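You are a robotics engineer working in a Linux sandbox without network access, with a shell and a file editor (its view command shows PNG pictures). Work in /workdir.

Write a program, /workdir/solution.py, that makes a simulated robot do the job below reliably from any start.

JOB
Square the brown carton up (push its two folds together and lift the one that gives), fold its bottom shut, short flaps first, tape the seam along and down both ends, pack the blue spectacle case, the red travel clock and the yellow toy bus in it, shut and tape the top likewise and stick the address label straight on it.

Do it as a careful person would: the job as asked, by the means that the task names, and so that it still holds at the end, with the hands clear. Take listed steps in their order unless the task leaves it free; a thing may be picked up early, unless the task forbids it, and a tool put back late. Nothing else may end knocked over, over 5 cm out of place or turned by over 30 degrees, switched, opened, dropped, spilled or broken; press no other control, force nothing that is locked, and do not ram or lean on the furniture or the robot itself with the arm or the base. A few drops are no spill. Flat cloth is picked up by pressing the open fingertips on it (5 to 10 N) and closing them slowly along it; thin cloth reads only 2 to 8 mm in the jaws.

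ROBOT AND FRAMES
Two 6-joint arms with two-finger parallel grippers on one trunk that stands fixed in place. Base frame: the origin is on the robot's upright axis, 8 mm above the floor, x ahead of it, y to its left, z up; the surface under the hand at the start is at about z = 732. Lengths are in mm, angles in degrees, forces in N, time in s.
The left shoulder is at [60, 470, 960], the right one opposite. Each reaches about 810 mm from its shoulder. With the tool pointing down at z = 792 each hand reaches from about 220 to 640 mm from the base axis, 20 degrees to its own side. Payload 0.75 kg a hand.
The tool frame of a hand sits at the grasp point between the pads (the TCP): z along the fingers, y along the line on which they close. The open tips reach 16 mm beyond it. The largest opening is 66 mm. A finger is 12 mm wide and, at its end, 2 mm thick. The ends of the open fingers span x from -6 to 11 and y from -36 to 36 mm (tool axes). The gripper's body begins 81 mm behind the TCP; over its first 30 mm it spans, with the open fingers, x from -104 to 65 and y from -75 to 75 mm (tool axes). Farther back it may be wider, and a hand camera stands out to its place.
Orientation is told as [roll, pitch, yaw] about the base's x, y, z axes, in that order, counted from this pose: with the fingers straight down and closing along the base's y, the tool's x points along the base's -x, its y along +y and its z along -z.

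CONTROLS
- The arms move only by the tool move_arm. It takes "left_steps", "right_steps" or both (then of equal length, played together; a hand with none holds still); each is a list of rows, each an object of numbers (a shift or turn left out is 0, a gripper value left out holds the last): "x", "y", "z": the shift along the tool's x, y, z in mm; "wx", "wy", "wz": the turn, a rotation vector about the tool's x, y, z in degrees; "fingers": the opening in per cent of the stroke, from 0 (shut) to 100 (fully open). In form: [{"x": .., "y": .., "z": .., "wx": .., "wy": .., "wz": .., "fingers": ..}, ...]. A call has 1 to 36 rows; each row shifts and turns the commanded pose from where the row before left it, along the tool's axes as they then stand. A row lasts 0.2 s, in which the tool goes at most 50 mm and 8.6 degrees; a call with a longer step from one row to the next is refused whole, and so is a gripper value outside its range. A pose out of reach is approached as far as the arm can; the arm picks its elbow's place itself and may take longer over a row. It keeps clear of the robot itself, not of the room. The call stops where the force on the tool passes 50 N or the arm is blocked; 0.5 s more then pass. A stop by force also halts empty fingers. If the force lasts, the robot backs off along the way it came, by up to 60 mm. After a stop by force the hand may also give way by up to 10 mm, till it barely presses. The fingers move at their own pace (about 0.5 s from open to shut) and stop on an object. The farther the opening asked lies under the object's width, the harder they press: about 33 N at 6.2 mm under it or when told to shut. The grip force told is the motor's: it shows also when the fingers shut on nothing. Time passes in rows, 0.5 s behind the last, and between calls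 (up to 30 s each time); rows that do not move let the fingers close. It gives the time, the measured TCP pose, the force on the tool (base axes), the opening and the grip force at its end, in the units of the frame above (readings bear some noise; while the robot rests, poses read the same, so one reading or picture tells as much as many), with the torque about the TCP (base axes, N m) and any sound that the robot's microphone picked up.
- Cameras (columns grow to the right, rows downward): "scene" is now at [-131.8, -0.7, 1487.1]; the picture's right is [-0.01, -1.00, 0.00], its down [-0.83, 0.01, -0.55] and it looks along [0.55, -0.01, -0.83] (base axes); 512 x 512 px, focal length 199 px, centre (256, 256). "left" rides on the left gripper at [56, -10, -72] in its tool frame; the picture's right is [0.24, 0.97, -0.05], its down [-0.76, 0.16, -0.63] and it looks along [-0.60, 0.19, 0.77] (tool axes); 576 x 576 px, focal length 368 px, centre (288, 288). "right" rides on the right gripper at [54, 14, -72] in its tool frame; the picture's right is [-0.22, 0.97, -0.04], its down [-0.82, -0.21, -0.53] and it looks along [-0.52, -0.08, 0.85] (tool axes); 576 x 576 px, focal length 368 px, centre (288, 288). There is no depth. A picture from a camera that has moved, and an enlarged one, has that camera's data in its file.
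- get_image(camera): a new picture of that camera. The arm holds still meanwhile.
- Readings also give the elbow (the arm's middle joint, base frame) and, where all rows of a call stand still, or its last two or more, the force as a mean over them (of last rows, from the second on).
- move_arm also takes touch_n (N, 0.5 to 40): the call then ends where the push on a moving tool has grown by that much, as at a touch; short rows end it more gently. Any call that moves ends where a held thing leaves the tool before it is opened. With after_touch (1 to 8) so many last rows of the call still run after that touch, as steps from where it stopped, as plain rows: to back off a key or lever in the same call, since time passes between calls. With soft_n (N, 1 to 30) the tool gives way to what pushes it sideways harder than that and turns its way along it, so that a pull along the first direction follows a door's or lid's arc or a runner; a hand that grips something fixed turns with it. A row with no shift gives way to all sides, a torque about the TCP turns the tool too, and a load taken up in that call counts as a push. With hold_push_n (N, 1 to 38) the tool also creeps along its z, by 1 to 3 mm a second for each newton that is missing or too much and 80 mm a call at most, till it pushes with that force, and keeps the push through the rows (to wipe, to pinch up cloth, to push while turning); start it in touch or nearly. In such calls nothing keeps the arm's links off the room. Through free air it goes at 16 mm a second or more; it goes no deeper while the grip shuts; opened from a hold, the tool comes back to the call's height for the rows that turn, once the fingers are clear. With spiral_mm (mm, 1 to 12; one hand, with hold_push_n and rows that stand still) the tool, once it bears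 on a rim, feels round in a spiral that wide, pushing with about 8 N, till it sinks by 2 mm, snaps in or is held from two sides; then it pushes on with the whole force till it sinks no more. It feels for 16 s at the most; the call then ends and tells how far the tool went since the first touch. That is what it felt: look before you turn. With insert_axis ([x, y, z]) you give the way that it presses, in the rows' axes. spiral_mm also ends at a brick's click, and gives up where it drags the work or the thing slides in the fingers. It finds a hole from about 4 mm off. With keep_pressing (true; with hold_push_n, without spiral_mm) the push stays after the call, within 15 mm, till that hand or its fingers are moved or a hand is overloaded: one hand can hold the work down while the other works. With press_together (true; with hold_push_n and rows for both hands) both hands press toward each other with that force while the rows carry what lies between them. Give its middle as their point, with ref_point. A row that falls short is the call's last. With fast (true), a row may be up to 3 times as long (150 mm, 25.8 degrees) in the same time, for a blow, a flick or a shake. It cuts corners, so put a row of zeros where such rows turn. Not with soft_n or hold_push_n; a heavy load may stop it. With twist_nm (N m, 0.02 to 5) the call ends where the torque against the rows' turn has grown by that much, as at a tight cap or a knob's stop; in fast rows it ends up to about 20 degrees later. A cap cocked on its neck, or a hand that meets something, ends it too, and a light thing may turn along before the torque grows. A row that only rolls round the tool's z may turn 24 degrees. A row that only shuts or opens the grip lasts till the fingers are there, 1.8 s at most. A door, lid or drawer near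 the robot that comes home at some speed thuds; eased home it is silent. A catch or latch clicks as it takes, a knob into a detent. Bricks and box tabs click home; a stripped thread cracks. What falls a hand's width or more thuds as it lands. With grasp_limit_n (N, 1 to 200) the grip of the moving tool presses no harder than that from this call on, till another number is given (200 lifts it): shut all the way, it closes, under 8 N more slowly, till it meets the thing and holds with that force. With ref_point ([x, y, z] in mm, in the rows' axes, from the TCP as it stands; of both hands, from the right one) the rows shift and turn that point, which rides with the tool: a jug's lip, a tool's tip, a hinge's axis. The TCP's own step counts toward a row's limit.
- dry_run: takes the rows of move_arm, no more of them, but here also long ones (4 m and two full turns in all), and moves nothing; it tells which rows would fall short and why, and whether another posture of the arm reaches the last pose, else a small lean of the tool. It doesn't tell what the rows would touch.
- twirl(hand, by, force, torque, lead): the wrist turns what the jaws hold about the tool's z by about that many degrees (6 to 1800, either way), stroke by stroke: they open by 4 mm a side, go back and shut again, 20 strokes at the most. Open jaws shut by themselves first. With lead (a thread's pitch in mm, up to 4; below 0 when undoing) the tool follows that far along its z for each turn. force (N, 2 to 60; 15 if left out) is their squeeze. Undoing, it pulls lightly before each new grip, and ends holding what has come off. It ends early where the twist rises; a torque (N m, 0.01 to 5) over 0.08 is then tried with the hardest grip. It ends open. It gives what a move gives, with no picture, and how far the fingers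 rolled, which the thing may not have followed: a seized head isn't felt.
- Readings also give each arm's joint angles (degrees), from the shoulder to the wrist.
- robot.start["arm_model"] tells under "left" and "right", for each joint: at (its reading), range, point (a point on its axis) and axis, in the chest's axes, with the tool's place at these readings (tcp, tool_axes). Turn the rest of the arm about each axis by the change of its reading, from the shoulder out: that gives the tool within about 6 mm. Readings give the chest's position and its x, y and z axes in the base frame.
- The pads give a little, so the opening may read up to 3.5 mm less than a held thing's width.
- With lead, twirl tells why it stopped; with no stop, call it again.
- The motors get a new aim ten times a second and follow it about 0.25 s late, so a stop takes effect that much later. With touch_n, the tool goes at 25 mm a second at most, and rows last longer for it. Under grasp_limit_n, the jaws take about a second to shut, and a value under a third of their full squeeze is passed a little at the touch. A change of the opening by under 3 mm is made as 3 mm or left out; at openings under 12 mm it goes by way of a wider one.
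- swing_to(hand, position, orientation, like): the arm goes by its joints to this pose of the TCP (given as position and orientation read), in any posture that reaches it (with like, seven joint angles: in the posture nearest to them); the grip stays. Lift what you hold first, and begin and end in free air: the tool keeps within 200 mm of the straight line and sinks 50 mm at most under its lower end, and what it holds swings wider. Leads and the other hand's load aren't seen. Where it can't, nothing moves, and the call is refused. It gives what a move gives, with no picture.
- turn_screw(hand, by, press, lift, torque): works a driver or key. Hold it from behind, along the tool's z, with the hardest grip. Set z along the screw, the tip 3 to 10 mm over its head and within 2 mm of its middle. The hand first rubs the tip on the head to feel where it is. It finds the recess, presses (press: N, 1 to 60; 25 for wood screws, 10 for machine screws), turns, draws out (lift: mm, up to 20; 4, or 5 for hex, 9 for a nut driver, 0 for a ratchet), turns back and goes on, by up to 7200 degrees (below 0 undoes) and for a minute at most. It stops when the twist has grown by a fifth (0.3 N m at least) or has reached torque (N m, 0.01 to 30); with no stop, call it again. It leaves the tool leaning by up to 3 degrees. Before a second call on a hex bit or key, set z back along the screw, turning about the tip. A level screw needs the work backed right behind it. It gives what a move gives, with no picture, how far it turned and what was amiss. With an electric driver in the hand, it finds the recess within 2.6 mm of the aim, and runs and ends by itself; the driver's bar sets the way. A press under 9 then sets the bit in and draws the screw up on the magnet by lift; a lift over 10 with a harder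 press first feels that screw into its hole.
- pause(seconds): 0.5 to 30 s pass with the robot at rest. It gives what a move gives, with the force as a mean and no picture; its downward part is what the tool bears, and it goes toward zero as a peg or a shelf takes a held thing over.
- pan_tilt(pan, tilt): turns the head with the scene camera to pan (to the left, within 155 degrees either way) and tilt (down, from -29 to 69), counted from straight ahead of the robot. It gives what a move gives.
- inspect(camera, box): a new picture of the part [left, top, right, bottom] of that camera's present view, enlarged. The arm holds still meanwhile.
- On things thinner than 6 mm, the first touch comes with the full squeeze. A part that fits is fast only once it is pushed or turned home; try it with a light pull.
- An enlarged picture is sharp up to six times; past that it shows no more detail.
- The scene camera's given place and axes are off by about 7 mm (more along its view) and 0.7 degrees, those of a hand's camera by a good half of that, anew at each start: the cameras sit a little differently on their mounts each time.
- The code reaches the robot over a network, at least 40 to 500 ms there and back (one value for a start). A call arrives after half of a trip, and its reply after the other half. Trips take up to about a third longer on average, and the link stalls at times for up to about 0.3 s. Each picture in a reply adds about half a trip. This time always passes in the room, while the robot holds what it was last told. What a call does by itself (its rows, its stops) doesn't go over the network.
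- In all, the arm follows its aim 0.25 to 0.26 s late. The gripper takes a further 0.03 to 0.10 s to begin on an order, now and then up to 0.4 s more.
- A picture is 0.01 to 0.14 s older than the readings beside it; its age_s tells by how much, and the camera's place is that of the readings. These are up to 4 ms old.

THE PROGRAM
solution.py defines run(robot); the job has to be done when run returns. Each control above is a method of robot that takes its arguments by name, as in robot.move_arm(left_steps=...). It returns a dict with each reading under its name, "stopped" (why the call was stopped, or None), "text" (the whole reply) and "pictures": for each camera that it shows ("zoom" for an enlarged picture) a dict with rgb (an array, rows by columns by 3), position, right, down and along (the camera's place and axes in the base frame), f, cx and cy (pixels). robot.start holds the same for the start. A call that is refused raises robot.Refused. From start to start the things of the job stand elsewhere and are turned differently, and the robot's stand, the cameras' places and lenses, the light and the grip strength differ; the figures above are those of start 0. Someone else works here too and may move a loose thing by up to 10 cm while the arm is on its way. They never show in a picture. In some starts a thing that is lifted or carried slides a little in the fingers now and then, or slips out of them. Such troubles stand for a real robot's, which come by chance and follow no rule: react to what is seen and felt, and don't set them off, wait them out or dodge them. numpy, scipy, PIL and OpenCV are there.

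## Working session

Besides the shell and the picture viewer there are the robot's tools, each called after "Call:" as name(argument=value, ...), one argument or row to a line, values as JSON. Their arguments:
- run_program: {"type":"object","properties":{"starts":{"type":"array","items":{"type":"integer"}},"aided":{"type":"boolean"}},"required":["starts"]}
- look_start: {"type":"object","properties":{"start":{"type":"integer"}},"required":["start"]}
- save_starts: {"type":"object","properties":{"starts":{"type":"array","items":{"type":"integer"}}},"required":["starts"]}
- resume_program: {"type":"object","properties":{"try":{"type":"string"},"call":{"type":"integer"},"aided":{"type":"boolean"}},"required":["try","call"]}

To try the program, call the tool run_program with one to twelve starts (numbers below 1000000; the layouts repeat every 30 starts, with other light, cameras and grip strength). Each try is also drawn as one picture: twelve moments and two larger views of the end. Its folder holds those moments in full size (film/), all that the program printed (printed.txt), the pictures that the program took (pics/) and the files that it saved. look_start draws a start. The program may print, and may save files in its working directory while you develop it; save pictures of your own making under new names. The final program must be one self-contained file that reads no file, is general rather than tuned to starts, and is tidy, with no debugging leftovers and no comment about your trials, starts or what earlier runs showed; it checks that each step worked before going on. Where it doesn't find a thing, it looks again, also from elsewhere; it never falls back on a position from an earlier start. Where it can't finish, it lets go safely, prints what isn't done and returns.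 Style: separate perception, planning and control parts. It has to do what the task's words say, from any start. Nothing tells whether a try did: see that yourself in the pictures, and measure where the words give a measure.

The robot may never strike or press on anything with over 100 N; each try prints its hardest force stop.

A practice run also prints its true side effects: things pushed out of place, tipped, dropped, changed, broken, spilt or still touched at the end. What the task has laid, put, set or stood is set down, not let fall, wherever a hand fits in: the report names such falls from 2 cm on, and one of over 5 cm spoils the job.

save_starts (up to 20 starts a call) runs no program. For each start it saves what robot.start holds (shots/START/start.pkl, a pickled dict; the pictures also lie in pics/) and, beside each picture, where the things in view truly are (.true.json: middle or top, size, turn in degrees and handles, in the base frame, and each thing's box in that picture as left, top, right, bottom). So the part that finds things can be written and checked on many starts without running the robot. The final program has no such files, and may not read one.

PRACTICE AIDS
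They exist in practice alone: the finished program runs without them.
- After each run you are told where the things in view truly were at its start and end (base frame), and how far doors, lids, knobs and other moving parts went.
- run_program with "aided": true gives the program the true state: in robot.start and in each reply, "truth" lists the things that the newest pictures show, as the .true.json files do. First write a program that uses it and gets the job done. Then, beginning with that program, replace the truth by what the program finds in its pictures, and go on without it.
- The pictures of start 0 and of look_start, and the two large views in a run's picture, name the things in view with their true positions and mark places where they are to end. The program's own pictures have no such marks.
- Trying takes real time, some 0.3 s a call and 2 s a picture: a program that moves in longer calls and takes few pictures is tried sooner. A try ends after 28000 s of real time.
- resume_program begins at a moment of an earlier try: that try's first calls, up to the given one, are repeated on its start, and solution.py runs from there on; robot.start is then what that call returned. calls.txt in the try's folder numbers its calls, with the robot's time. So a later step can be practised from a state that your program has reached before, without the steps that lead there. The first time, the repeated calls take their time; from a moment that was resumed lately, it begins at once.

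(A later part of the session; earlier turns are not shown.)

```bash
cd /workdir; bash dev/s.sh 122_start15 | cut -c1-190; python3 dev/mont.py 4 400 $(ls runs/122_start15/p*.png | sed -n '1p;6p;8p;12p')
```

```text
## 122_start15
resumed at 427
axes {'left': [[-2,-6.9,7],[-8.3,5,2.5],[-5.3,-5.3,-6.7]],'right': [[1.4,-6.2,-7.7],[-8,-5.3,2.8],[-5.8,5.8,-5.7]]}
#428 squeeze L [241,-17,851] sf[1,2,2] F[-1,0,2] w0 R [433,-186,856] sf[-1,-1,-2] F[0,0,1] w0
#429 squeeze L [254,-28,851] sf[2,2,3] F[-2,6,1] w0 R [425,-178,857] sf[-6,3,-4] F[6,-2,0] w0
#430 squeeze L [252,-33,850] sf[4,6,3] F[-13,13,1] w0 R [426,-178,860] sf[-7,3,-7] F[14,-11,0] w0
#431 squeeze L [255,-31,917] sf[1,4,2] F[-13,11,-4] w0 R [426,-179,925] sf[-6,4,-6] F[15,-11,0] w0
#432 t=1115 view PEEP<trial [322,-125,936] -42 91
#433 squeeze L [254,-32,919] sf[2,6,-1] F[-11,13,-1] w0 R [425,-182,921] sf[-6,6,-2] F[9,-10,0] w0
tw 9
#434 t=1117 view PEEP<trial [323,-124,944] -43 107
#435 squeeze L [247,-33,916] sf[8,6,3] F[-12,6,-3] w0 R [423,-176,925] sf[-3,1,-7] F[14,-9,0] w0
tw -9
#436 t=1119 view PEEP<trial [323,-115,954] -42 129
#437 squeeze L [256,-31,919] sf[1,5,0] F[-11,12,-1] w0 R [425,-182,923] sf[-6,6,-3] F[8,-10,0] w0
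tw 9
#438 t=1122 view PEEP<trial [324,-123,947] -43 111
#439 squeeze L [248,-32,916] sf[8,5,4] F[-10,5,-3] w0 R [422,-176,926] sf[-2,1,-7] F[13,-8,2] w0
tw -9
#440 t=1124 view PEEP<trial [323,-115,954] -43 129
#441 squeeze L [254,-33,920] sf[2,7,-1] F[-12,12,-2] w0 R [425,-182,922] sf[-6,7,-4] F[8,-10,1] w0
tw 0
#442 t=1126 view PEEP<trial [326,-121,951] -43 121
#443 squeeze L [254,-33,920] sf[2,6,0] F[-7,9,-1] w0 R [425,-182,921] sf[-6,7,-3] F[6,-8,0] w0
force 10
#444 t=1128 view PEEP<trial [326,-121,951] -43 121
#445 squeeze L [255,-31,918] sf[1,5,1] F[-8,9,-1] w0 R [425,-181,922] sf[-6,6,-3] F[5,-8,0] w0
#446 t=1132 view PEEP<trial [327,-119,950] -44 121
#447 squeeze L [255,-31,919] sf[1,5,1] F[-6,7,-1] w0 R [425,-182,921] sf[-6,6,-2] F[5,-6,0] w0
force 7
#448 t=1134 view PEEP<trial [326,-119,950] -44 121
#449 squeeze L [255,-29,917] sf[1,3,2] F[-6,7,0] w0 R [424,-180,921] sf[-5,5,-2] F[3,-6,0] w0
#450 t=1139 view PEEP<trial [326,-118,950] -44 121
#451 squeeze L [255,-30,917] sf[1,4,2] F[-4,5,-1] w0 R [424,-181,921] sf[-5,6,-2] F[2,-5,-1] w0
force 5
#452 t=1141 view PEEP<trial [326,-118,950] -44 121
#453 squeeze L [255,-29,917] sf[1,3,2] F[-5,6,-1] w0 R [424,-180,921] sf[-5,5,-2] F[3,-5,1] w0
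#454 t=1146 view PEEP<trial [326,-117,949] -44 121
== trial done #454 t=1146
```

View /workdir/tmp/m.png

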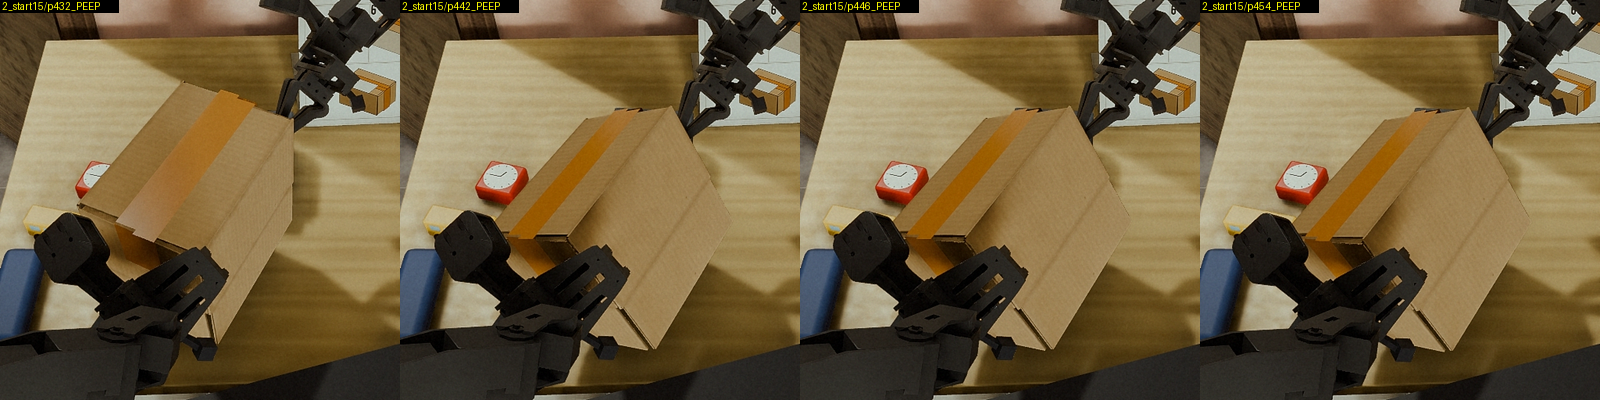

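```bash
cd /workdir; cat > tmp/x.py <<'E'
def trial(job):
    self=job; rig=job.rig; carton=job.scene.carton
    options=[shape for base in sites(self.scene.table) for shape in carton._replace(base=base).tumbled() if shape.lying]
    site=min(options,key=lambda s: norm(s.base.p[:2]-(274,-17))+abs(s.base.yaw+44))
    first, *between, last = plan_carrying(carton, site, self.scene.boxes()).needed
    for force, off, step in ((0, 18, 14), (0, 0, 6), (SQUEEZE, 0, 5)):
        self.squeeze([first], force, step, off)
    self.squeeze(between[:1], SQUEEZE, step=5)
    b=between[0]
    self.squeeze([b.twisted(angle) for angle in (*TWISTS, 0)], SQUEEZE); PEEP(job)
    rig.hand_view('left'); rig.hand_view('right'); rig.view(job.arms['left'].tip,110)
    def tw(l,r): return b._replace(axes={'left':rot_x(l)@b.axes['left'],'right':rot_x(r)@b.axes['right']})
    for l,r in ((0,12),(0,-12),(0,0),(-12,0),(12,0),(0,0)):
        self.squeeze([tw(l,r)], SQUEEZE); log('tw',l,r); PEEP(job)
    self.squeeze([b.raised(40)], SQUEEZE); log('raised'); PEEP(job)
E
python3 build.py trial 116_start15 427 tmp/x.py
```

```text
/workdir/runs/116_start15 []
```

Call:
resume_program(
  try="116_start15",
  call=427,
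  aided=true,
)

```text
start 15: the program ran to its end; ended at 1136 s after 23 calls; force stops 0; side effects: wj carton right is still touched; wj carton left is still touched; picture: runs/123_start15/film.png
truly, at the start (base frame, mm): blue spectacle case middle [322.0, -76.0, 764.0], turned -120.0 degrees; brown carton inside top [233.0, -404.0, 820.0], turned -111.0 degrees; red travel clock middle [584.0, 41.0, 761.0], turned -32.0 degrees; yellow toy bus middle [463.0, -9.0, 766.0], turned 85.0 degrees; address label middle [534.0, -173.0, 822.0], turned -110.0 degrees; brown carton left top flap middle [364.0, -416.0, 755.0], turned to 0.0 degrees (shut 90.0, open 0.0); brown carton front top flap middle [356.0, -451.0, 748.0], turned to 0.0 degrees (shut 90.0, open 0.0); brown carton left wall middle [287.0, -387.0, 755.0], turned to 2.0 degrees (shut 90.0, open 0.0); brown carton left bottom flap middle [210.0, -358.0, 755.0], turned to 0.0 degrees (shut 90.0, open 0.0); brown carton back top flap middle [306.0, -581.0, 757.0], turned to 0.0 degrees (shut 90.0, open 0.0); brown carton back wall middle [225.0, -551.0, 757.0], turned to 178.0 degrees (shut 90.0, open 0.0); parcel leaflet middle [680.0, -509.0, 879.0], turned -102.0 degrees; label feeder middle [559.0, -182.0, 784.0], turned -110.0 degrees; red tape gun middle [280.0, -753.0, 776.0], turned -47.0 degrees
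truly, at the end (base frame, mm): brown carton middle [326.0, -118.0, 994.0], turned -44.0 degrees; blue spectacle case middle [410.0, 176.0, 764.0], turned 163.0 degrees; brown carton inside top [384.0, -57.0, 988.0], turned -44.0 degrees; red travel clock middle [584.0, 41.0, 761.0], turned -32.0 degrees; yellow toy bus middle [510.0, 104.0, 766.0], turned 61.0 degrees; brown carton right wall middle [446.0, -152.0, 954.0], turned to 87.4 degrees (shut 90.0, open 0.0); brown carton left wall middle [292.0, -4.0, 950.0], turned to 87.4 degrees (shut 90.0, open 0.0); brown carton left bottom flap middle [334.0, -11.0, 987.0], turned to 93.7 degrees (shut 90.0, open 0.0); brown carton left top flap middle [259.0, -40.0, 883.0], turned to 0.7 degrees (shut 90.0, open 0.0); brown carton right top flap middle [413.0, -188.0, 887.0], turned to -0.1 degrees (shut 90.0, open 0.0); brown carton front bottom flap middle [366.0, -75.0, 1014.0], turned to 90.1 degrees (shut 90.0, open 0.0); brown carton front top flap middle [291.0, -155.0, 924.0], turned to 0.3 degrees (shut 90.0, open 0.0); brown carton back bottom flap middle [411.0, -38.0, 972.0], turned to 90.2 degrees (shut 90.0, open 0.0); parcel leaflet middle [680.0, -509.0, 879.0], turned -102.0 degrees
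truly, parts that move: brown carton left top flap turns from 90 (shut) to 0 (open) degrees: 0 at the start, 0 to 0.7 on the way, 0.7 at the end; brown carton front top flap turns from 90 (shut) to 0 (open) degrees: 0 at the start, 0 to 0.3 on the way, 0.3 at the end; brown carton left wall turns from 90 (shut) to 0 (open) degrees: 2 at the start, 2 to 87.4 on the way, 87.4 at the end; brown carton left bottom flap turns from 90 (shut) to 0 (open) degrees: 0 at the start, 0 to 93.7 on the way, 93.7 at the end; brown carton back top flap turns from 90 (shut) to 0 (open) degrees: 0 at the start, 0 to 0.7 on the way, 0.7 at the end; brown carton back wall turns from 90 (shut) to 0 (open) degrees: 178 at the start, 92.6 to 178 on the way, 92.6 at the end; brown carton right wall turns from 90 (shut) to 0 (open) degrees: 87.4 at the start, 87.4 to 87.4 on the way, 87.4 at the end; brown carton right bottom flap turns from 90 (shut) to 0 (open) degrees: 89.9 at the start, 89.9 to 89.9 on the way, 89.9 at the end
```

```bash
cd /workdir; bash dev/s.sh 123_start15 | cut -c1-190 | grep -v squeeze; python3 - <<'E'
import glob
from PIL import Image
import numpy as np
fs=sorted(glob.glob('/workdir/runs/123_start15/p*.png'))[1:4]
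ims=[np.array(Image.open(f).convert('RGB').resize((600,600))) for f in fs]
im=np.hstack(ims)/255.
Image.fromarray((255*im**0.55).astype('uint8')).save('/workdir/tmp/m.png')
E
cat tmp/sim_all.txt | cut -c1-200 | tail -40
```

```text
## 123_start15
resumed at 427
#433 t=1117 view PEEP<trial [323,-124,944] -43 107
#434 hand view
#435 hand view
#436 t=1117 view trial [323,-124,944] -43 107
tw 0 12
#438 t=1121 view PEEP<trial [322,-122,950] -42 114
tw 0 -12
#440 t=1124 view PEEP<trial [323,-122,948] -42 114
tw 0 0
#442 t=1126 view PEEP<trial [325,-118,955] -43 126
tw -12 0
#444 t=1128 view PEEP<trial [328,-113,958] -44 138
tw 12 0
#446 t=1131 view PEEP<trial [324,-121,950] -43 114
tw 0 0
#448 t=1133 view PEEP<trial [326,-117,955] -44 126
raised
#450 t=1135 view PEEP<trial [326,-118,994] -44 126
== trial done #450 t=1135
0 8s sim996 [395, -90, -44]   
1 14s sim1132 [350, -150, -39]   HIT left plate stick_label>lay_label>take_label>settle>bring_to_site>carry>squeeze
2 11s sim307 [395, -110, -39]  TROUBLE there is no room for the hands @fold_shut>fold_short_flaps>pinch_short_flaps>set_square>bend_flaps>needed 
3 17s sim1110 [365, -170, -44]   
4 11s sim1074 [395, -90, -44]   HIT left feeder square_up>make_room>slide_flat_carton>drag>advance; HIT left label square_up>make_room>slide_flat_carton>drag>advance
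5 19s sim1083 [350, -150, -39]   
6 12s sim262 [425, -130, -39]  TROUBLE there is no room for the hands @fold_shut>fold_short_flaps>pinch_short_flaps>set_square>bend_flaps>needed 
7 39s sim259 [395, -110, -39]  TROUBLE there is no room for the hands @fold_shut>fold_short_flaps>pinch_short_flaps>set_square>bend_flaps>needed 
8 16s sim227 [410, -110, -39]  TROUBLE there is no room for the hands @fold_shut>fold_short_flaps>pinch_short_flaps>set_square>bend_flaps>needed 
9 34s sim1176 [335, -230, -44]   
10 9s sim1055 [395, -90, -44]   
11 13s sim1122 [350, -110, -49]   
12 8s sim1008 [395, -90, -44]   
13 9s sim1059 [395, -90, -44]   
14 8s sim1018 [395, -90, -44]   
15 33s sim1148 [320, -150, -44]   
16 16s sim1154 [395, -90, -44]   
17 13s sim1095 [395, -130, -44]   
18 24s sim1237 [415, -230, -44]   
19 12s sim1067 [395, -90, -44]   
20 36s sim284 [410, -130, -44]  TROUBLE there is no room for the hands @fold_shut>fold_short_flaps>pinch_short_flaps>set_square>bend_flaps>needed 
21 15s sim1158 [350, -130, -49]   
22 11s sim1127 [395, -90, -44]   HIT left plate pack>pack_item>put_aside>pull_nearer>drag>advance
23 12s sim1060 [395, -90, -44]   
24 16s sim1087 [425, -90, -44]   
25 9s sim1031 [395, -90, -44]   
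26 15s sim1093 [365, -110, -39]   
27 9s sim1040 [395, -90, -44]   
28 9s sim288 [395, -110, -39]  TROUBLE there is no room for the hands @fold_shut>fold_short_flaps>pinch_short_flaps>set_square>bend_flaps>needed 
29 12s sim1091 [395, -90, -44]   
```

View /workdir/tmp/m.png

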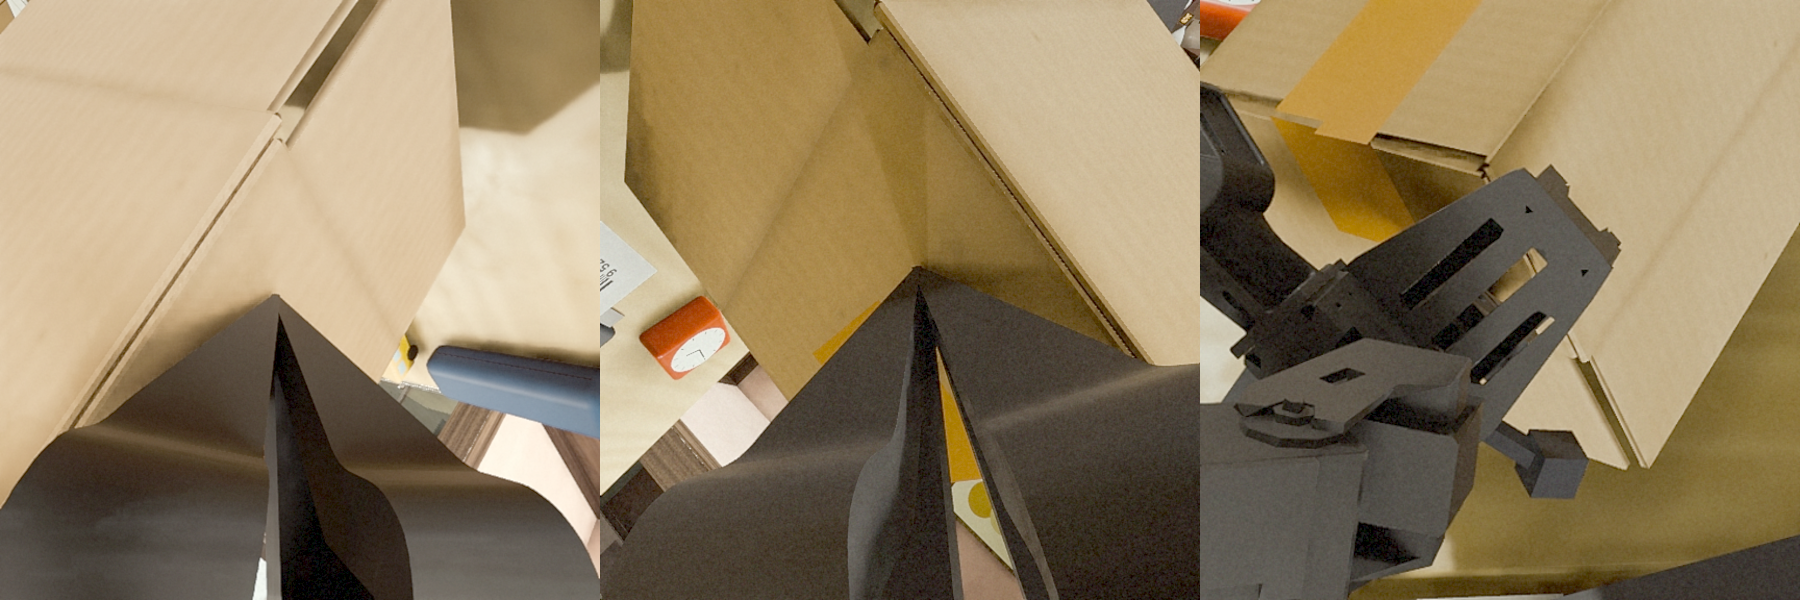

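```bash
cd /workdir/dev; cat > ../tmp/t.py <<'E'
import sys; sys.path.insert(0,'/workdir/dev')
from cp import *
j=load_job('116_start15',427); c=j.scene.carton; boxes=j.scene.boxes()
options=[shape for base in sites(j.scene.table) for shape in c._replace(base=base).tumbled() if shape.lying]
site=min(options,key=lambda s: norm(s.base.p[:2]-(274,-17))+abs(s.base.yaw+44))
f=pivots(c,site)[0]
opts=around((-20, 20, -40, 0, 40, -30, 30), (55, 48, 63, 71), (0, 180, 45, -45, 135, -135, 90, -90))
for side in ('left',):
  room=Room(side,boxes,0)
  for i,a in enumerate(squeezing_axes(side)):
    o=[o for o in opts if np.allclose(tool_axes(90-90*SIDES[side]+o[0],o[1],o[2]),a)][0]
    h=Squeeze(f,{side:a})
    print(side,i,o,np.round(a[0],2),round(room.slack([h.goal(side),h.raised(65).goal(side)]),1))
E
OMP_NUM_THREADS=1 python3 ../tmp/t.py; grep -c "not come round" ../runs/*/log.txt | grep -v ":0" | sed 's/..\/runs\///; s/\/log.txt//' | tr '\n' ' '; grep -l "turn_over done" ../runs/1*/log.txt | wc -l
```

```text
left 0 (-20, 55, 45) [-0.14  0.62  0.77] 0.0
left 1 (-20, 48, 45) [-0.2   0.69  0.7 ] 0.0
left 2 (20, 55, -45) [-0.14 -0.62  0.77] 0.9
left 3 (20, 48, -45) [-0.2  -0.69  0.7 ] 1.9
left 4 (20, 55, 135) [0.14 0.62 0.77] -0.8
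left 5 (20, 48, 135) [0.2  0.69 0.7 ] 0.8
left 6 (-20, 55, -135) [ 0.14 -0.62  0.77] 0.1
left 7 (-40, 63, 0) [-0.35  0.64  0.68] 1.4
left 8 (-40, 63, 180) [ 0.35 -0.64  0.68] 1.5
left 9 (-20, 48, -135) [ 0.2  -0.69  0.7 ] 0.0
left 10 (-40, 63, 45) [0.21 0.7  0.68] 0.1
left 11 (-30, 55, 45) [0.   0.7  0.71] 0.0
left 12 (-20, 48, 90) [0.34 0.63 0.7 ] 0.0
left 13 (20, 48, 90) [-0.34  0.63  0.7 ] 2.5
left 14 (40, 63, 0) [-0.35 -0.64  0.68] -0.0
left 15 (40, 63, 180) [0.35 0.64 0.68] -1.4
left 16 (0, 55, 90) [-0.    0.57  0.82] 1.2
left 17 (40, 63, -45) [ 0.21 -0.7   0.68] 0.5
left 18 (0, 48, 90) [-0.    0.67  0.74] 1.5
left 19 (-20, 48, -90) [-0.34 -0.63  0.7 ] 0.0
left 20 (-40, 71, 0) [-0.25  0.64  0.72] 0.8
left 21 (-40, 71, 180) [ 0.25 -0.64  0.72] 2.1
left 22 (20, 48, -90) [ 0.34 -0.63  0.7 ] 0.1
left 23 (30, 55, -45) [ 0.   -0.7   0.71] 1.0
left 24 (-40, 71, 45) [0.28 0.63 0.72] 1.3
left 25 (-30, 55, -135) [-0.   -0.7   0.71] 0.0
left 26 (-30, 63, 45) [0.08 0.63 0.77] 0.4
left 27 (0, 55, -90) [-0.   -0.57  0.82] 1.0
left 28 (30, 55, 135) [-0.    0.7   0.71] -0.3
left 29 (0, 48, -90) [-0.   -0.67  0.74] 0.0
left 30 (40, 71, 0) [-0.25 -0.64  0.72] -1.0
left 31 (40, 71, 180) [0.25 0.64 0.72] -0.7
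left 32 (-30, 48, 90) [0.5  0.58 0.64] 0.0
left 33 (-40, 71, -135) [-0.28 -0.63  0.72] 1.3
left 34 (40, 71, -45) [ 0.28 -0.63  0.72] -0.2
left 35 (30, 63, -45) [ 0.08 -0.63  0.77] 0.3
left 36 (-30, 63, -135) [-0.08 -0.63  0.77] 0.5
left 37 (40, 71, 135) [-0.28  0.63  0.72] -1.3
left 38 (30, 63, 135) [-0.08  0.63  0.77] -1.4
left 39 (-30, 71, 45) [0.15 0.55 0.82] 0.3
left 40 (30, 48, -90) [ 0.5  -0.58  0.64] 0.4
left 41 (30, 71, -45) [ 0.15 -0.55  0.82] 0.0
left 42 (-30, 71, -135) [-0.15 -0.55  0.82] 0.3
left 43 (30, 71, 135) [-0.15  0.55  0.82] -1.3
103_start20:13 103_start29:13 112_start1:1 112_start5:2 116_start15:9 24
```

```bash
cd /workdir; cat > tmp/x.py <<'E'
def trial(job):
    self=job; rig=job.rig
    for o,F,lever in (((20,48,-45),8,40),((20,48,90),14,40),((20,48,90),8,40),((-40,63,0),14,40),((-40,71,180),14,40),((0,48,90),14,40),((20,48,-45),14,40)):
        carton=self.find_carton(self.scene.carton,shear=0)
        fr=upright(*carton.middle,carton.base.yaw)@upright(0,-lever,-10,0)
        axes={'left':tool_axes(o[0],o[1],o[2]),'right':tool_axes(180-o[0],o[1],-o[2])}
        first=Squeeze(fr,axes)
        if Room('right',self.scene.boxes(),0).slack([first.goal('right'),first.raised(50).goal('right')])<=0:
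            axes['right']=tool_axes(160,55,45); log('right default')
        log('TRY',o,F)
        self.travel_both({side: first.raised(50).goal(side, off=18) for side in SIDES})
        for force, off, step in ((0, 18, 14), (0, 0, 6), (F, 0, 5)):
            self.squeeze([first], force, step, off)
        b=first.raised(35)
        self.squeeze([b], F, step=5); PEEP(job)
        self.squeeze([b.twisted(angle) for angle in (*TWISTS, 0)], F); PEEP(job)
        self.squeeze([first.raised(-2)], F, step=5)
        self.squeeze([first], step=6); self.squeeze([first, first.raised(50)], off=18)
E
sed -i 's/raised(35)/raised(30)/' tmp/x.py; python3 build.py trial 116_start15 427 tmp/x.py
```

```text
/workdir/runs/116_start15 []
```

Call:
resume_program(
  try="116_start15",
  call=427,
  aided=true,
)

```text
start 15: the program ran to its end; ended at 1322 s after 94 calls; force stops 0; side effects: none; picture: runs/124_start15/film.png
truly, at the start (base frame, mm): blue spectacle case middle [322.0, -76.0, 764.0], turned -120.0 degrees; brown carton inside top [233.0, -404.0, 820.0], turned -111.0 degrees; red travel clock middle [584.0, 41.0, 761.0], turned -32.0 degrees; yellow toy bus middle [463.0, -9.0, 766.0], turned 85.0 degrees; address label middle [534.0, -173.0, 822.0], turned -110.0 degrees; brown carton left top flap middle [364.0, -416.0, 755.0], turned to 0.0 degrees (shut 90.0, open 0.0); brown carton front top flap middle [356.0, -451.0, 748.0], turned to 0.0 degrees (shut 90.0, open 0.0); brown carton left wall middle [287.0, -387.0, 755.0], turned to 2.0 degrees (shut 90.0, open 0.0); brown carton left bottom flap middle [210.0, -358.0, 755.0], turned to 0.0 degrees (shut 90.0, open 0.0); brown carton back top flap middle [306.0, -581.0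, 757.0], turned to 0.0 degrees (shut 90.0, open 0.0); brown carton back wall middle [225.0, -551.0, 757.0], turned to 178.0 degrees (shut 90.0, open 0.0); parcel leaflet middle [680.0, -509.0, 879.0], turned -102.0 degrees; label feeder middle [559.0, -182.0, 784.0], turned -110.0 degrees; red tape gun middle [280.0, -753.0, 776.0], turned -47.0 degrees
truly, at the end (base frame, mm): brown carton middle [323.0, -148.0, 868.0], turned -36.0 degrees; blue spectacle case middle [410.0, 176.0, 764.0], turned 163.0 degrees; brown carton inside top [365.0, -90.0, 913.0], turned -36.0 degrees; red travel clock middle [584.0, 41.0, 761.0], turned -32.0 degrees; yellow toy bus middle [510.0, 104.0, 766.0], turned 61.0 degrees; address label middle [534.0, -173.0, 822.0], turned -110.0 degrees; brown carton left wall middle [281.0, -29.0, 868.0], turned to 87.4 degrees (shut 90.0, open 0.0); brown carton right bottom flap middle [426.0, -132.0, 915.0], turned to 89.7 degrees (shut 90.0, open 0.0); brown carton left bottom flap middle [309.0, -51.0, 913.0], turned to 93.6 degrees (shut 90.0, open 0.0); brown carton right wall middle [454.0, -154.0, 868.0], turned to 87.4 degrees (shut 90.0, open 0.0); brown carton front bottom flap middle [344.0, -119.0, 919.0], turned to 90.0 degrees (shut 90.0, open 0.0); brown carton left top flap middle [281.0, -29.0, 786.0], turned to 0.7 degrees (shut 90.0, open 0.0); brown carton right top flap middle [454.0, -154.0, 786.0], turned to -0.1 degrees (shut 90.0, open 0.0); brown carton back bottom flap middle [391.0, -64.0, 919.0], turned to 90.0 degrees (shut 90.0, open 0.0); brown carton back wall middle [412.0, -35.0, 868.0], turned to 92.6 degrees (shut 90.0, open 0.0); label feeder middle [559.0, -182.0, 784.0], turned -110.0 degrees
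truly, parts that move: brown carton left top flap turns from 90 (shut) to 0 (open) degrees: 0 at the start, 0 to 0.7 on the way, 0.7 at the end; brown carton front top flap turns from 90 (shut) to 0 (open) degrees: 0 at the start, 0 to 0.5 on the way, 0.4 at the end; brown carton left wall turns from 90 (shut) to 0 (open) degrees: 2 at the start, 2 to 87.4 on the way, 87.4 at the end; brown carton left bottom flap turns from 90 (shut) to 0 (open) degrees: 0 at the start, 0 to 93.7 on the way, 93.6 at the end; brown carton back top flap turns from 90 (shut) to 0 (open) degrees: 0 at the start, 0 to 0 on the way, 0 at the end; brown carton back wall turns from 90 (shut) to 0 (open) degrees: 178 at the start, 92.6 to 178 on the way, 92.6 at the end; brown carton right wall turns from 90 (shut) to 0 (open) degrees: 87.4 at the start, 87.4 to 87.4 on the way, 87.4 at the end; brown carton right bottom flap turns from 90 (shut) to 0 (open) degrees: 89.9 at the start, 89.7 to 89.9 on the way, 89.7 at the end
```

```bash
cd /workdir; bash dev/s.sh 124_start15 | cut -c1-190 | grep -B1 "TRY\|PEEP\|default\|FAIL" | grep -v "^--\|carton q"
```

```text
TRY (20,48,-45) 8
#434 squeeze L [254,-29,882] sf[2,3,2] F[-7,7,-2] w0 R [424,-180,887] sf[-5,5,-3] F[8,-7,-2] w0
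#435 t=1117 view PEEP<trial [323,-121,909] -43 109
#436 squeeze L [256,-29,882] sf[0,3,2] F[-7,8,-1] w0 R [425,-181,886] sf[-6,6,-2] F[4,-7,1] w0
#437 t=1120 view PEEP<trial [324,-122,908] -44 109
TRY (20,48,90) 14
#447 squeeze L [259,-28,883] sf[2,5,3] F[-14,12,-4] w0 R [432,-179,890] sf[-6,6,-4] F[14,-11,0] w0
#448 t=1150 view PEEP<trial [325,-125,908] -43 109
#449 squeeze L [259,-30,885] sf[2,7,1] F[-12,12,0] w0 R [432,-181,889] sf[-7,8,-3] F[9,-11,1] w0
#450 t=1153 view PEEP<trial [325,-128,908] -43 108
TRY (20,48,90) 8
#460 squeeze L [259,-30,882] sf[1,3,4] F[-9,7,-3] w0 R [433,-180,889] sf[-6,6,-3] F[8,-7,-2] w0
#461 t=1172 view PEEP<trial [326,-126,907] -43 108
#462 squeeze L [259,-31,883] sf[1,4,2] F[-7,9,0] w0 R [433,-181,887] sf[-6,7,-2] F[4,-7,1] w0
#463 t=1175 view PEEP<trial [326,-128,908] -43 108
right default
TRY (-40,63,0) 14
#473 squeeze L [258,-38,881] sf[2,7,2] F[-14,12,-4] w0 R [429,-188,888] sf[-7,6,-5] F[14,-12,-1] w0
#474 t=1206 view PEEP<trial [327,-132,911] -42 110
#475 squeeze L [257,-38,884] sf[2,6,-2] F[-12,10,-2] w0 R [428,-190,886] sf[-6,7,-2] F[9,-12,1] w0
#476 t=1209 view PEEP<trial [327,-134,910] -42 109
right default
TRY (-40,71,180) 14
#486 squeeze L [252,-43,876] sf[3,3,6] F[-11,8,-4] w0 R [429,-187,888] sf[-5,4,-5] F[12,-10,0] w0
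#487 t=1234 view PEEP<trial [325,-134,909] -40 109
#488 squeeze L [254,-46,883] sf[1,7,-1] F[-12,9,-3] w0 R [430,-191,885] sf[-7,8,-2] F[9,-11,0] w0
#489 t=1237 view PEEP<trial [327,-138,912] -40 109
TRY (0,48,90) 14
#501 squeeze L [253,-51,882] sf[4,7,4] F[-13,9,-4] w0 R [436,-184,891] sf[-6,6,-5] F[15,-9,0] w0
#502 t=1274 view PEEP<trial [324,-145,900] -36 90
#503 squeeze L [254,-54,886] sf[3,9,0] F[-12,12,-1] w0 R [437,-187,888] sf[-7,8,-2] F[10,-10,1] w0
#504 t=1278 view PEEP<trial [328,-143,912] -37 111
TRY (20,48,-45) 14
#515 squeeze L [246,-62,878] sf[3,5,5] F[-15,9,-4] w0 R [432,-192,888] sf[-5,4,-4] F[14,-10,1] w0
#516 t=1311 view PEEP<trial [323,-148,899] -35 90
#517 squeeze L [248,-63,880] sf[0,6,3] F[-12,12,-1] w0 R [432,-195,884] sf[-5,8,-1] F[10,-9,1] w0
#518 t=1314 view PEEP<trial [326,-147,907] -37 107
```

```bash
cd /workdir && cat > tmp/e.py <<'E'
import sys; sys.path.insert(0,'/workdir/dev')
from sub import *
sub('j_','''    """The ways to turn a hand so that only the outer corner of one fingertip meets the swinging carton."""''','''    """The ways to turn a hand so that only the outer edge of one fingertip meets the swinging carton.

    Those come first in which just a corner of that edge bears."""''')
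sub('j_','''    return list(filter(is_clear, (tool_axes(90 - 90 * SIDES[side] + turn, lean, roll) for turn, lean, roll in options)))''','''    clear = filter(is_clear, (tool_axes(90 - 90 * SIDES[side] + turn, lean, roll) for turn, lean, roll in options))
    return sorted(clear, key=lambda axes: abs(axes[0, 0]) < 0.24)''')
sub('j_','SQUEEZE, TWISTS = 14.0, (9, -9)','TWISTS = (9, -9)')
between('q_','    def carry(self, site)','    def tow(','''    def carry(self, site):
        """Take the carton between both hands, let it hang from them and set it down on a site."""
        carton = self.scene.carton
        force = 14.0 if carton.full else 9.5
        first, *between, last = plan_carrying(carton, site, self.scene.boxes()).needed
        self.travel_both({side: first.raised(50).goal(side, off=18) for side in SIDES})
        self.check_unmoved(self.find_carton(carton, shear=0).base, carton.base)
        for push, off, step in ((0, 18, 14), (0, 0, 6), (force, 0, 5)):
            self.squeeze([first], push, step, off)
        self.squeeze(between[:1], force, step=5)
        if carton.lying != site.lying:
            self.squeeze([between[0].twisted(angle) for angle in (*TWISTS, *TWISTS, 0)], force)
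        self.squeeze(between[1:], force, step=10)
        for height in range(15, -12, -5):
            self.squeeze([last.raised(height)], force, step=4)
            if max(arm.shortfall[2] for arm in self.arms.values()) < -3:
                break
        self.scene.carton = site
        self.squeeze([last.raised(height + 3)], step=6)
        self.squeeze([last, last.raised(50)], off=18)
        self.look_over(site, bend=15, shapes=site.tumbled() if carton.lying or site.lying else ())

''')
E
python3 tmp/e.py; grep -n SQUEEZE src/*.py dev/sim.py dev/stubs.py dev/fake.py; cd dev;  cat > ../tmp/t.py <<'E'
import sys; sys.path.insert(0,'/workdir/dev')
from cp import *
for r in sorted(glob.glob('/workdir/runs/116_*')):
    j=load_job(r.split('/')[-1],'stand_up'); c=j.scene.carton; boxes=j.scene.boxes()
    out=[]
    for corner in (c.corner,100):
      cc=c._replace(corner=corner); sense=np.copysign(1,90-corner)
      first={side: cc.hinge(k).at((40 * sense, -BOARD - 5, -12)) for side, k in SHORT_FLAPS.items()}
      for side in SIDES:
        ahead=unit(first[OTHER[side]]-first[side]); room=Room(side,boxes,0)
        best=[]
        for leans in ((14,20,8,26),(34,42)):
          best.append(max(room.slack([tip_pose(first[side]+far*ahead+h*UP,tool_axes(inward(c.base,side),lean,roll)) for far,h in ((-28,90),(-22,0),(15,0))]) for lean in leans for roll in (90,-90)))
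        out.append(np.round(best,1).tolist())
      out.append(round(plan_shearing(cc,boxes,2).slack,2))
    print(r[-8:],np.round(c.base.p),round(c.base.yaw),round(c.corner),out)
E
OMP_NUM_THREADS=1 python3 ../tmp/t.py; sed -n 110,139p ../src/h_plan.py
```

```text
6_start1 [ 359. -127.  738.] -46 83 [[3.7, 2.5], [2.2, 1.3], 1.0, [4.0, 1.8], [3.4, 2.4], 1.0]
_start10 [ 390. -105.  746.] -46 73 [[3.8, 2.2], [0.0, 0.0], 0.0, [4.1, 1.7], [2.9, 2.0], 1.0]
_start11 [ 361. -118.  730.] -47 74 [[3.7, 2.2], [2.3, 1.5], 1.0, [3.9, 1.6], [3.5, 2.6], 1.0]
_start15 [330. -99. 747.] -44 75 [[3.9, 2.7], [2.2, 1.5], 1.0, [4.0, 2.0], [3.3, 2.4], 1.0]
_start16 [ 396. -125.  736.] -46 74 [[3.7, 2.3], [0.7, 0.0], 0.74, [3.5, 1.7], [3.1, 2.0], 1.0]
_start20 [ 422. -141.  748.] -39 76 [[2.8, 3.2], [0.0, 0.0], 0.0, [3.3, 2.4], [2.3, 0.7], 1.0]
_start21 [ 367. -147.  746.] -46 74 [[3.6, 2.7], [2.1, 1.2], 1.0, [3.7, 2.1], [3.2, 2.1], 1.0]
_start25 [ 383. -104.  735.] -42 73 [[3.8, 2.4], [0.0, 0.0], 0.0, [4.0, 1.8], [3.0, 1.9], 1.0]
_start29 [365. -83. 746.] -43 77 [[4.1, 2.4], [0.0, 0.0], 0.0, [4.0, 1.7], [3.0, 2.0], 1.0]
6_start5 [ 394. -145.  746.] -45 74 [[3.5, 2.7], [1.0, 0.0], 0.95, [3.6, 2.1], [3.0, 1.8], 1.0]
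6_start6 [ 426. -128.  731.] -42 80 [[3.5, 2.6], [0.0, 0.0], 0.0, [3.6, 1.9], [2.6, 1.2], 1.0]
6_start8 [ 409. -121.  735.] -44 75 [[3.5, 2.4], [0.0, 0.0], 0.0, [3.5, 1.8], [2.9, 1.8], 1.0]
            needed = np.min([gaps - 5 + slope * norm(here - end) for end, gaps in ends], 0)
            return (self.gaps(q) >= np.minimum(needed, berth)).all()

        for care in ((0.25, 30), (0, 30), (0, 14), (0, 3)):
            for detour in self._detours(start, goal):
                path = self._spaced([start, *detour, goal])
                if all(is_clear(q, *care) for q in path):
                    return [self.arm.forward(q) for q in path]
        raise Trouble(f'there is no free way for the {self.arm.side} hand')


def raised(side, pose, height):
    """A pose with the fingertips straight above another's, and the hand leaning as far as its reach asks."""
    arm, tip = Kinematics(side), pose.at(TIP) + height * UP
    outward = rot_z(heading(tip - arm.shoulder))
    poses = [tip_pose(tip, outward @ rot_y(-lean) @ outward.T @ pose.R) for lean in range(0, 25, 3)]
    return best_of(poses, lambda each: arm.margin(arm.inverse(each)) / 6).option or poses[0]


def choose_ways(ways, boxes, width=WIDEST):
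    """For each hand the best of the ways that ways(side) yields."""
    chosen, slack = {}, 1.0
    for side in SIDES:
        choice = Room(side, boxes, width).choose(ways(side))
        if not choice:
            return choice
        chosen[side], slack = choice.option, min(slack, choice.slack)
    return Choice(chosen, slack)
```

```bash
cd /workdir && cat > tmp/e.py <<'E'
import sys; sys.path.insert(0,'/workdir/dev')
from sub import *
sub('j_','''        for axes in over_short_flap(carton, side):
            yield [Goal(tip_pose(first[side] + far * ahead + height * UP, axes), 0, force * ahead)''','''        for cant, plumb in itertools.product((0, 18), over_short_flap(carton, side)):
            axes = from_rotvec(cant * carton.base.R[:, 0]) @ plumb
            yield [Goal(tip_pose(first[side] + far * ahead + height * UP, axes), 0, force * ahead)''')
between('q_','    def set_square','    def fold_singly','''    def set_square(self):
        """An open tube that has sprung back askew would wedge its flaps."""
        for beyond in (2, 8, 30):
            carton, planner = self.scene.carton, functools.partial(plan_shearing, beyond=beyond)
            is_open = not carton.under and carton.flaps.max() < 60
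            if is_open and abs(carton.corner - 90) > 4 + beyond / 6 and planner(carton, self.scene.boxes()):
                self.bend_flaps(planner, closing_slacks, {})

''')
E
python3 tmp/e.py; cd dev; OMP_NUM_THREADS=1 python3 ../tmp/t.py | cut -c1-90;  OMP_NUM_THREADS=1 python3 sim.py : all 2>&1 | cut -c1-200
```

```text
6_start1 [ 359. -127.  738.] -46 83 [[3.7, 2.5], [2.2, 1.3], 1.0, [4.0, 1.8], [3.4, 2.4], 
_start10 [ 390. -105.  746.] -46 73 [[3.8, 2.2], [0.0, 0.0], 1.0, [4.1, 1.7], [2.9, 2.0], 
_start11 [ 361. -118.  730.] -47 74 [[3.7, 2.2], [2.3, 1.5], 1.0, [3.9, 1.6], [3.5, 2.6], 
_start15 [330. -99. 747.] -44 75 [[3.9, 2.7], [2.2, 1.5], 1.0, [4.0, 2.0], [3.3, 2.4], 1.0
_start16 [ 396. -125.  736.] -46 74 [[3.7, 2.3], [0.7, 0.0], 0.74, [3.5, 1.7], [3.1, 2.0],
_start20 [ 422. -141.  748.] -39 76 [[2.8, 3.2], [0.0, 0.0], 1.0, [3.3, 2.4], [2.3, 0.7], 
_start21 [ 367. -147.  746.] -46 74 [[3.6, 2.7], [2.1, 1.2], 1.0, [3.7, 2.1], [3.2, 2.1], 
_start25 [ 383. -104.  735.] -42 73 [[3.8, 2.4], [0.0, 0.0], 1.0, [4.0, 1.8], [3.0, 1.9], 
_start29 [365. -83. 746.] -43 77 [[4.1, 2.4], [0.0, 0.0], 1.0, [4.0, 1.7], [3.0, 2.0], 1.0
6_start5 [ 394. -145.  746.] -45 74 [[3.5, 2.7], [1.0, 0.0], 0.95, [3.6, 2.1], [3.0, 1.8],
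6_start6 [ 426. -128.  731.] -42 80 [[3.5, 2.6], [0.0, 0.0], 1.0, [3.6, 1.9], [2.6, 1.2], 
6_start8 [ 409. -121.  735.] -44 75 [[3.5, 2.4], [0.0, 0.0], 1.0, [3.5, 1.8], [2.9, 1.8], 
0 8s sim1001 [395, -90, -44]   
1 14s sim1139 [350, -150, -39]   HIT left plate stick_label>lay_label>take_label>settle>bring_to_site>carry>squeeze
2 13s sim1080 [410, -130, -44]   
3 16s sim1118 [365, -170, -44]   
4 11s sim1075 [395, -90, -44]   HIT left feeder square_up>make_room>slide_flat_carton>drag>advance; HIT left label square_up>make_room>slide_flat_carton>drag>advance
5 18s sim1088 [350, -150, -39]   
6 10s sim989 [425, -90, -44]   
7 9s sim997 [395, -90, -44]   
8 10s sim1001 [425, -90, -44]   
9 31s sim1186 [335, -230, -44]   
10 9s sim1057 [395, -90, -44]   
11 12s sim1126 [350, -110, -49]   
12 7s sim1012 [395, -90, -44]   
13 9s sim1064 [395, -90, -44]   
14 7s sim1026 [395, -90, -44]   
15 27s sim1152 [320, -150, -44]   
16 14s sim1160 [395, -90, -44]   
17 11s sim1104 [395, -130, -44]   
18 19s sim1246 [415, -230, -44]   
19 10s sim1069 [395, -90, -44]   
20 13s sim1064 [425, -90, -44]   
21 13s sim1165 [350, -130, -49]   
22 10s sim1131 [395, -90, -44]   HIT left plate pack>pack_item>put_aside>pull_nearer>drag>advance
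23 10s sim1064 [395, -90, -44]   
24 13s sim1089 [425, -90, -44]   
25 8s sim1037 [395, -90, -44]   
26 13s sim1098 [365, -110, -39]   
27 8s sim1045 [395, -90, -44]   
28 9s sim1039 [395, -90, -44]   
29 11s sim1095 [395, -90, -44]   
```

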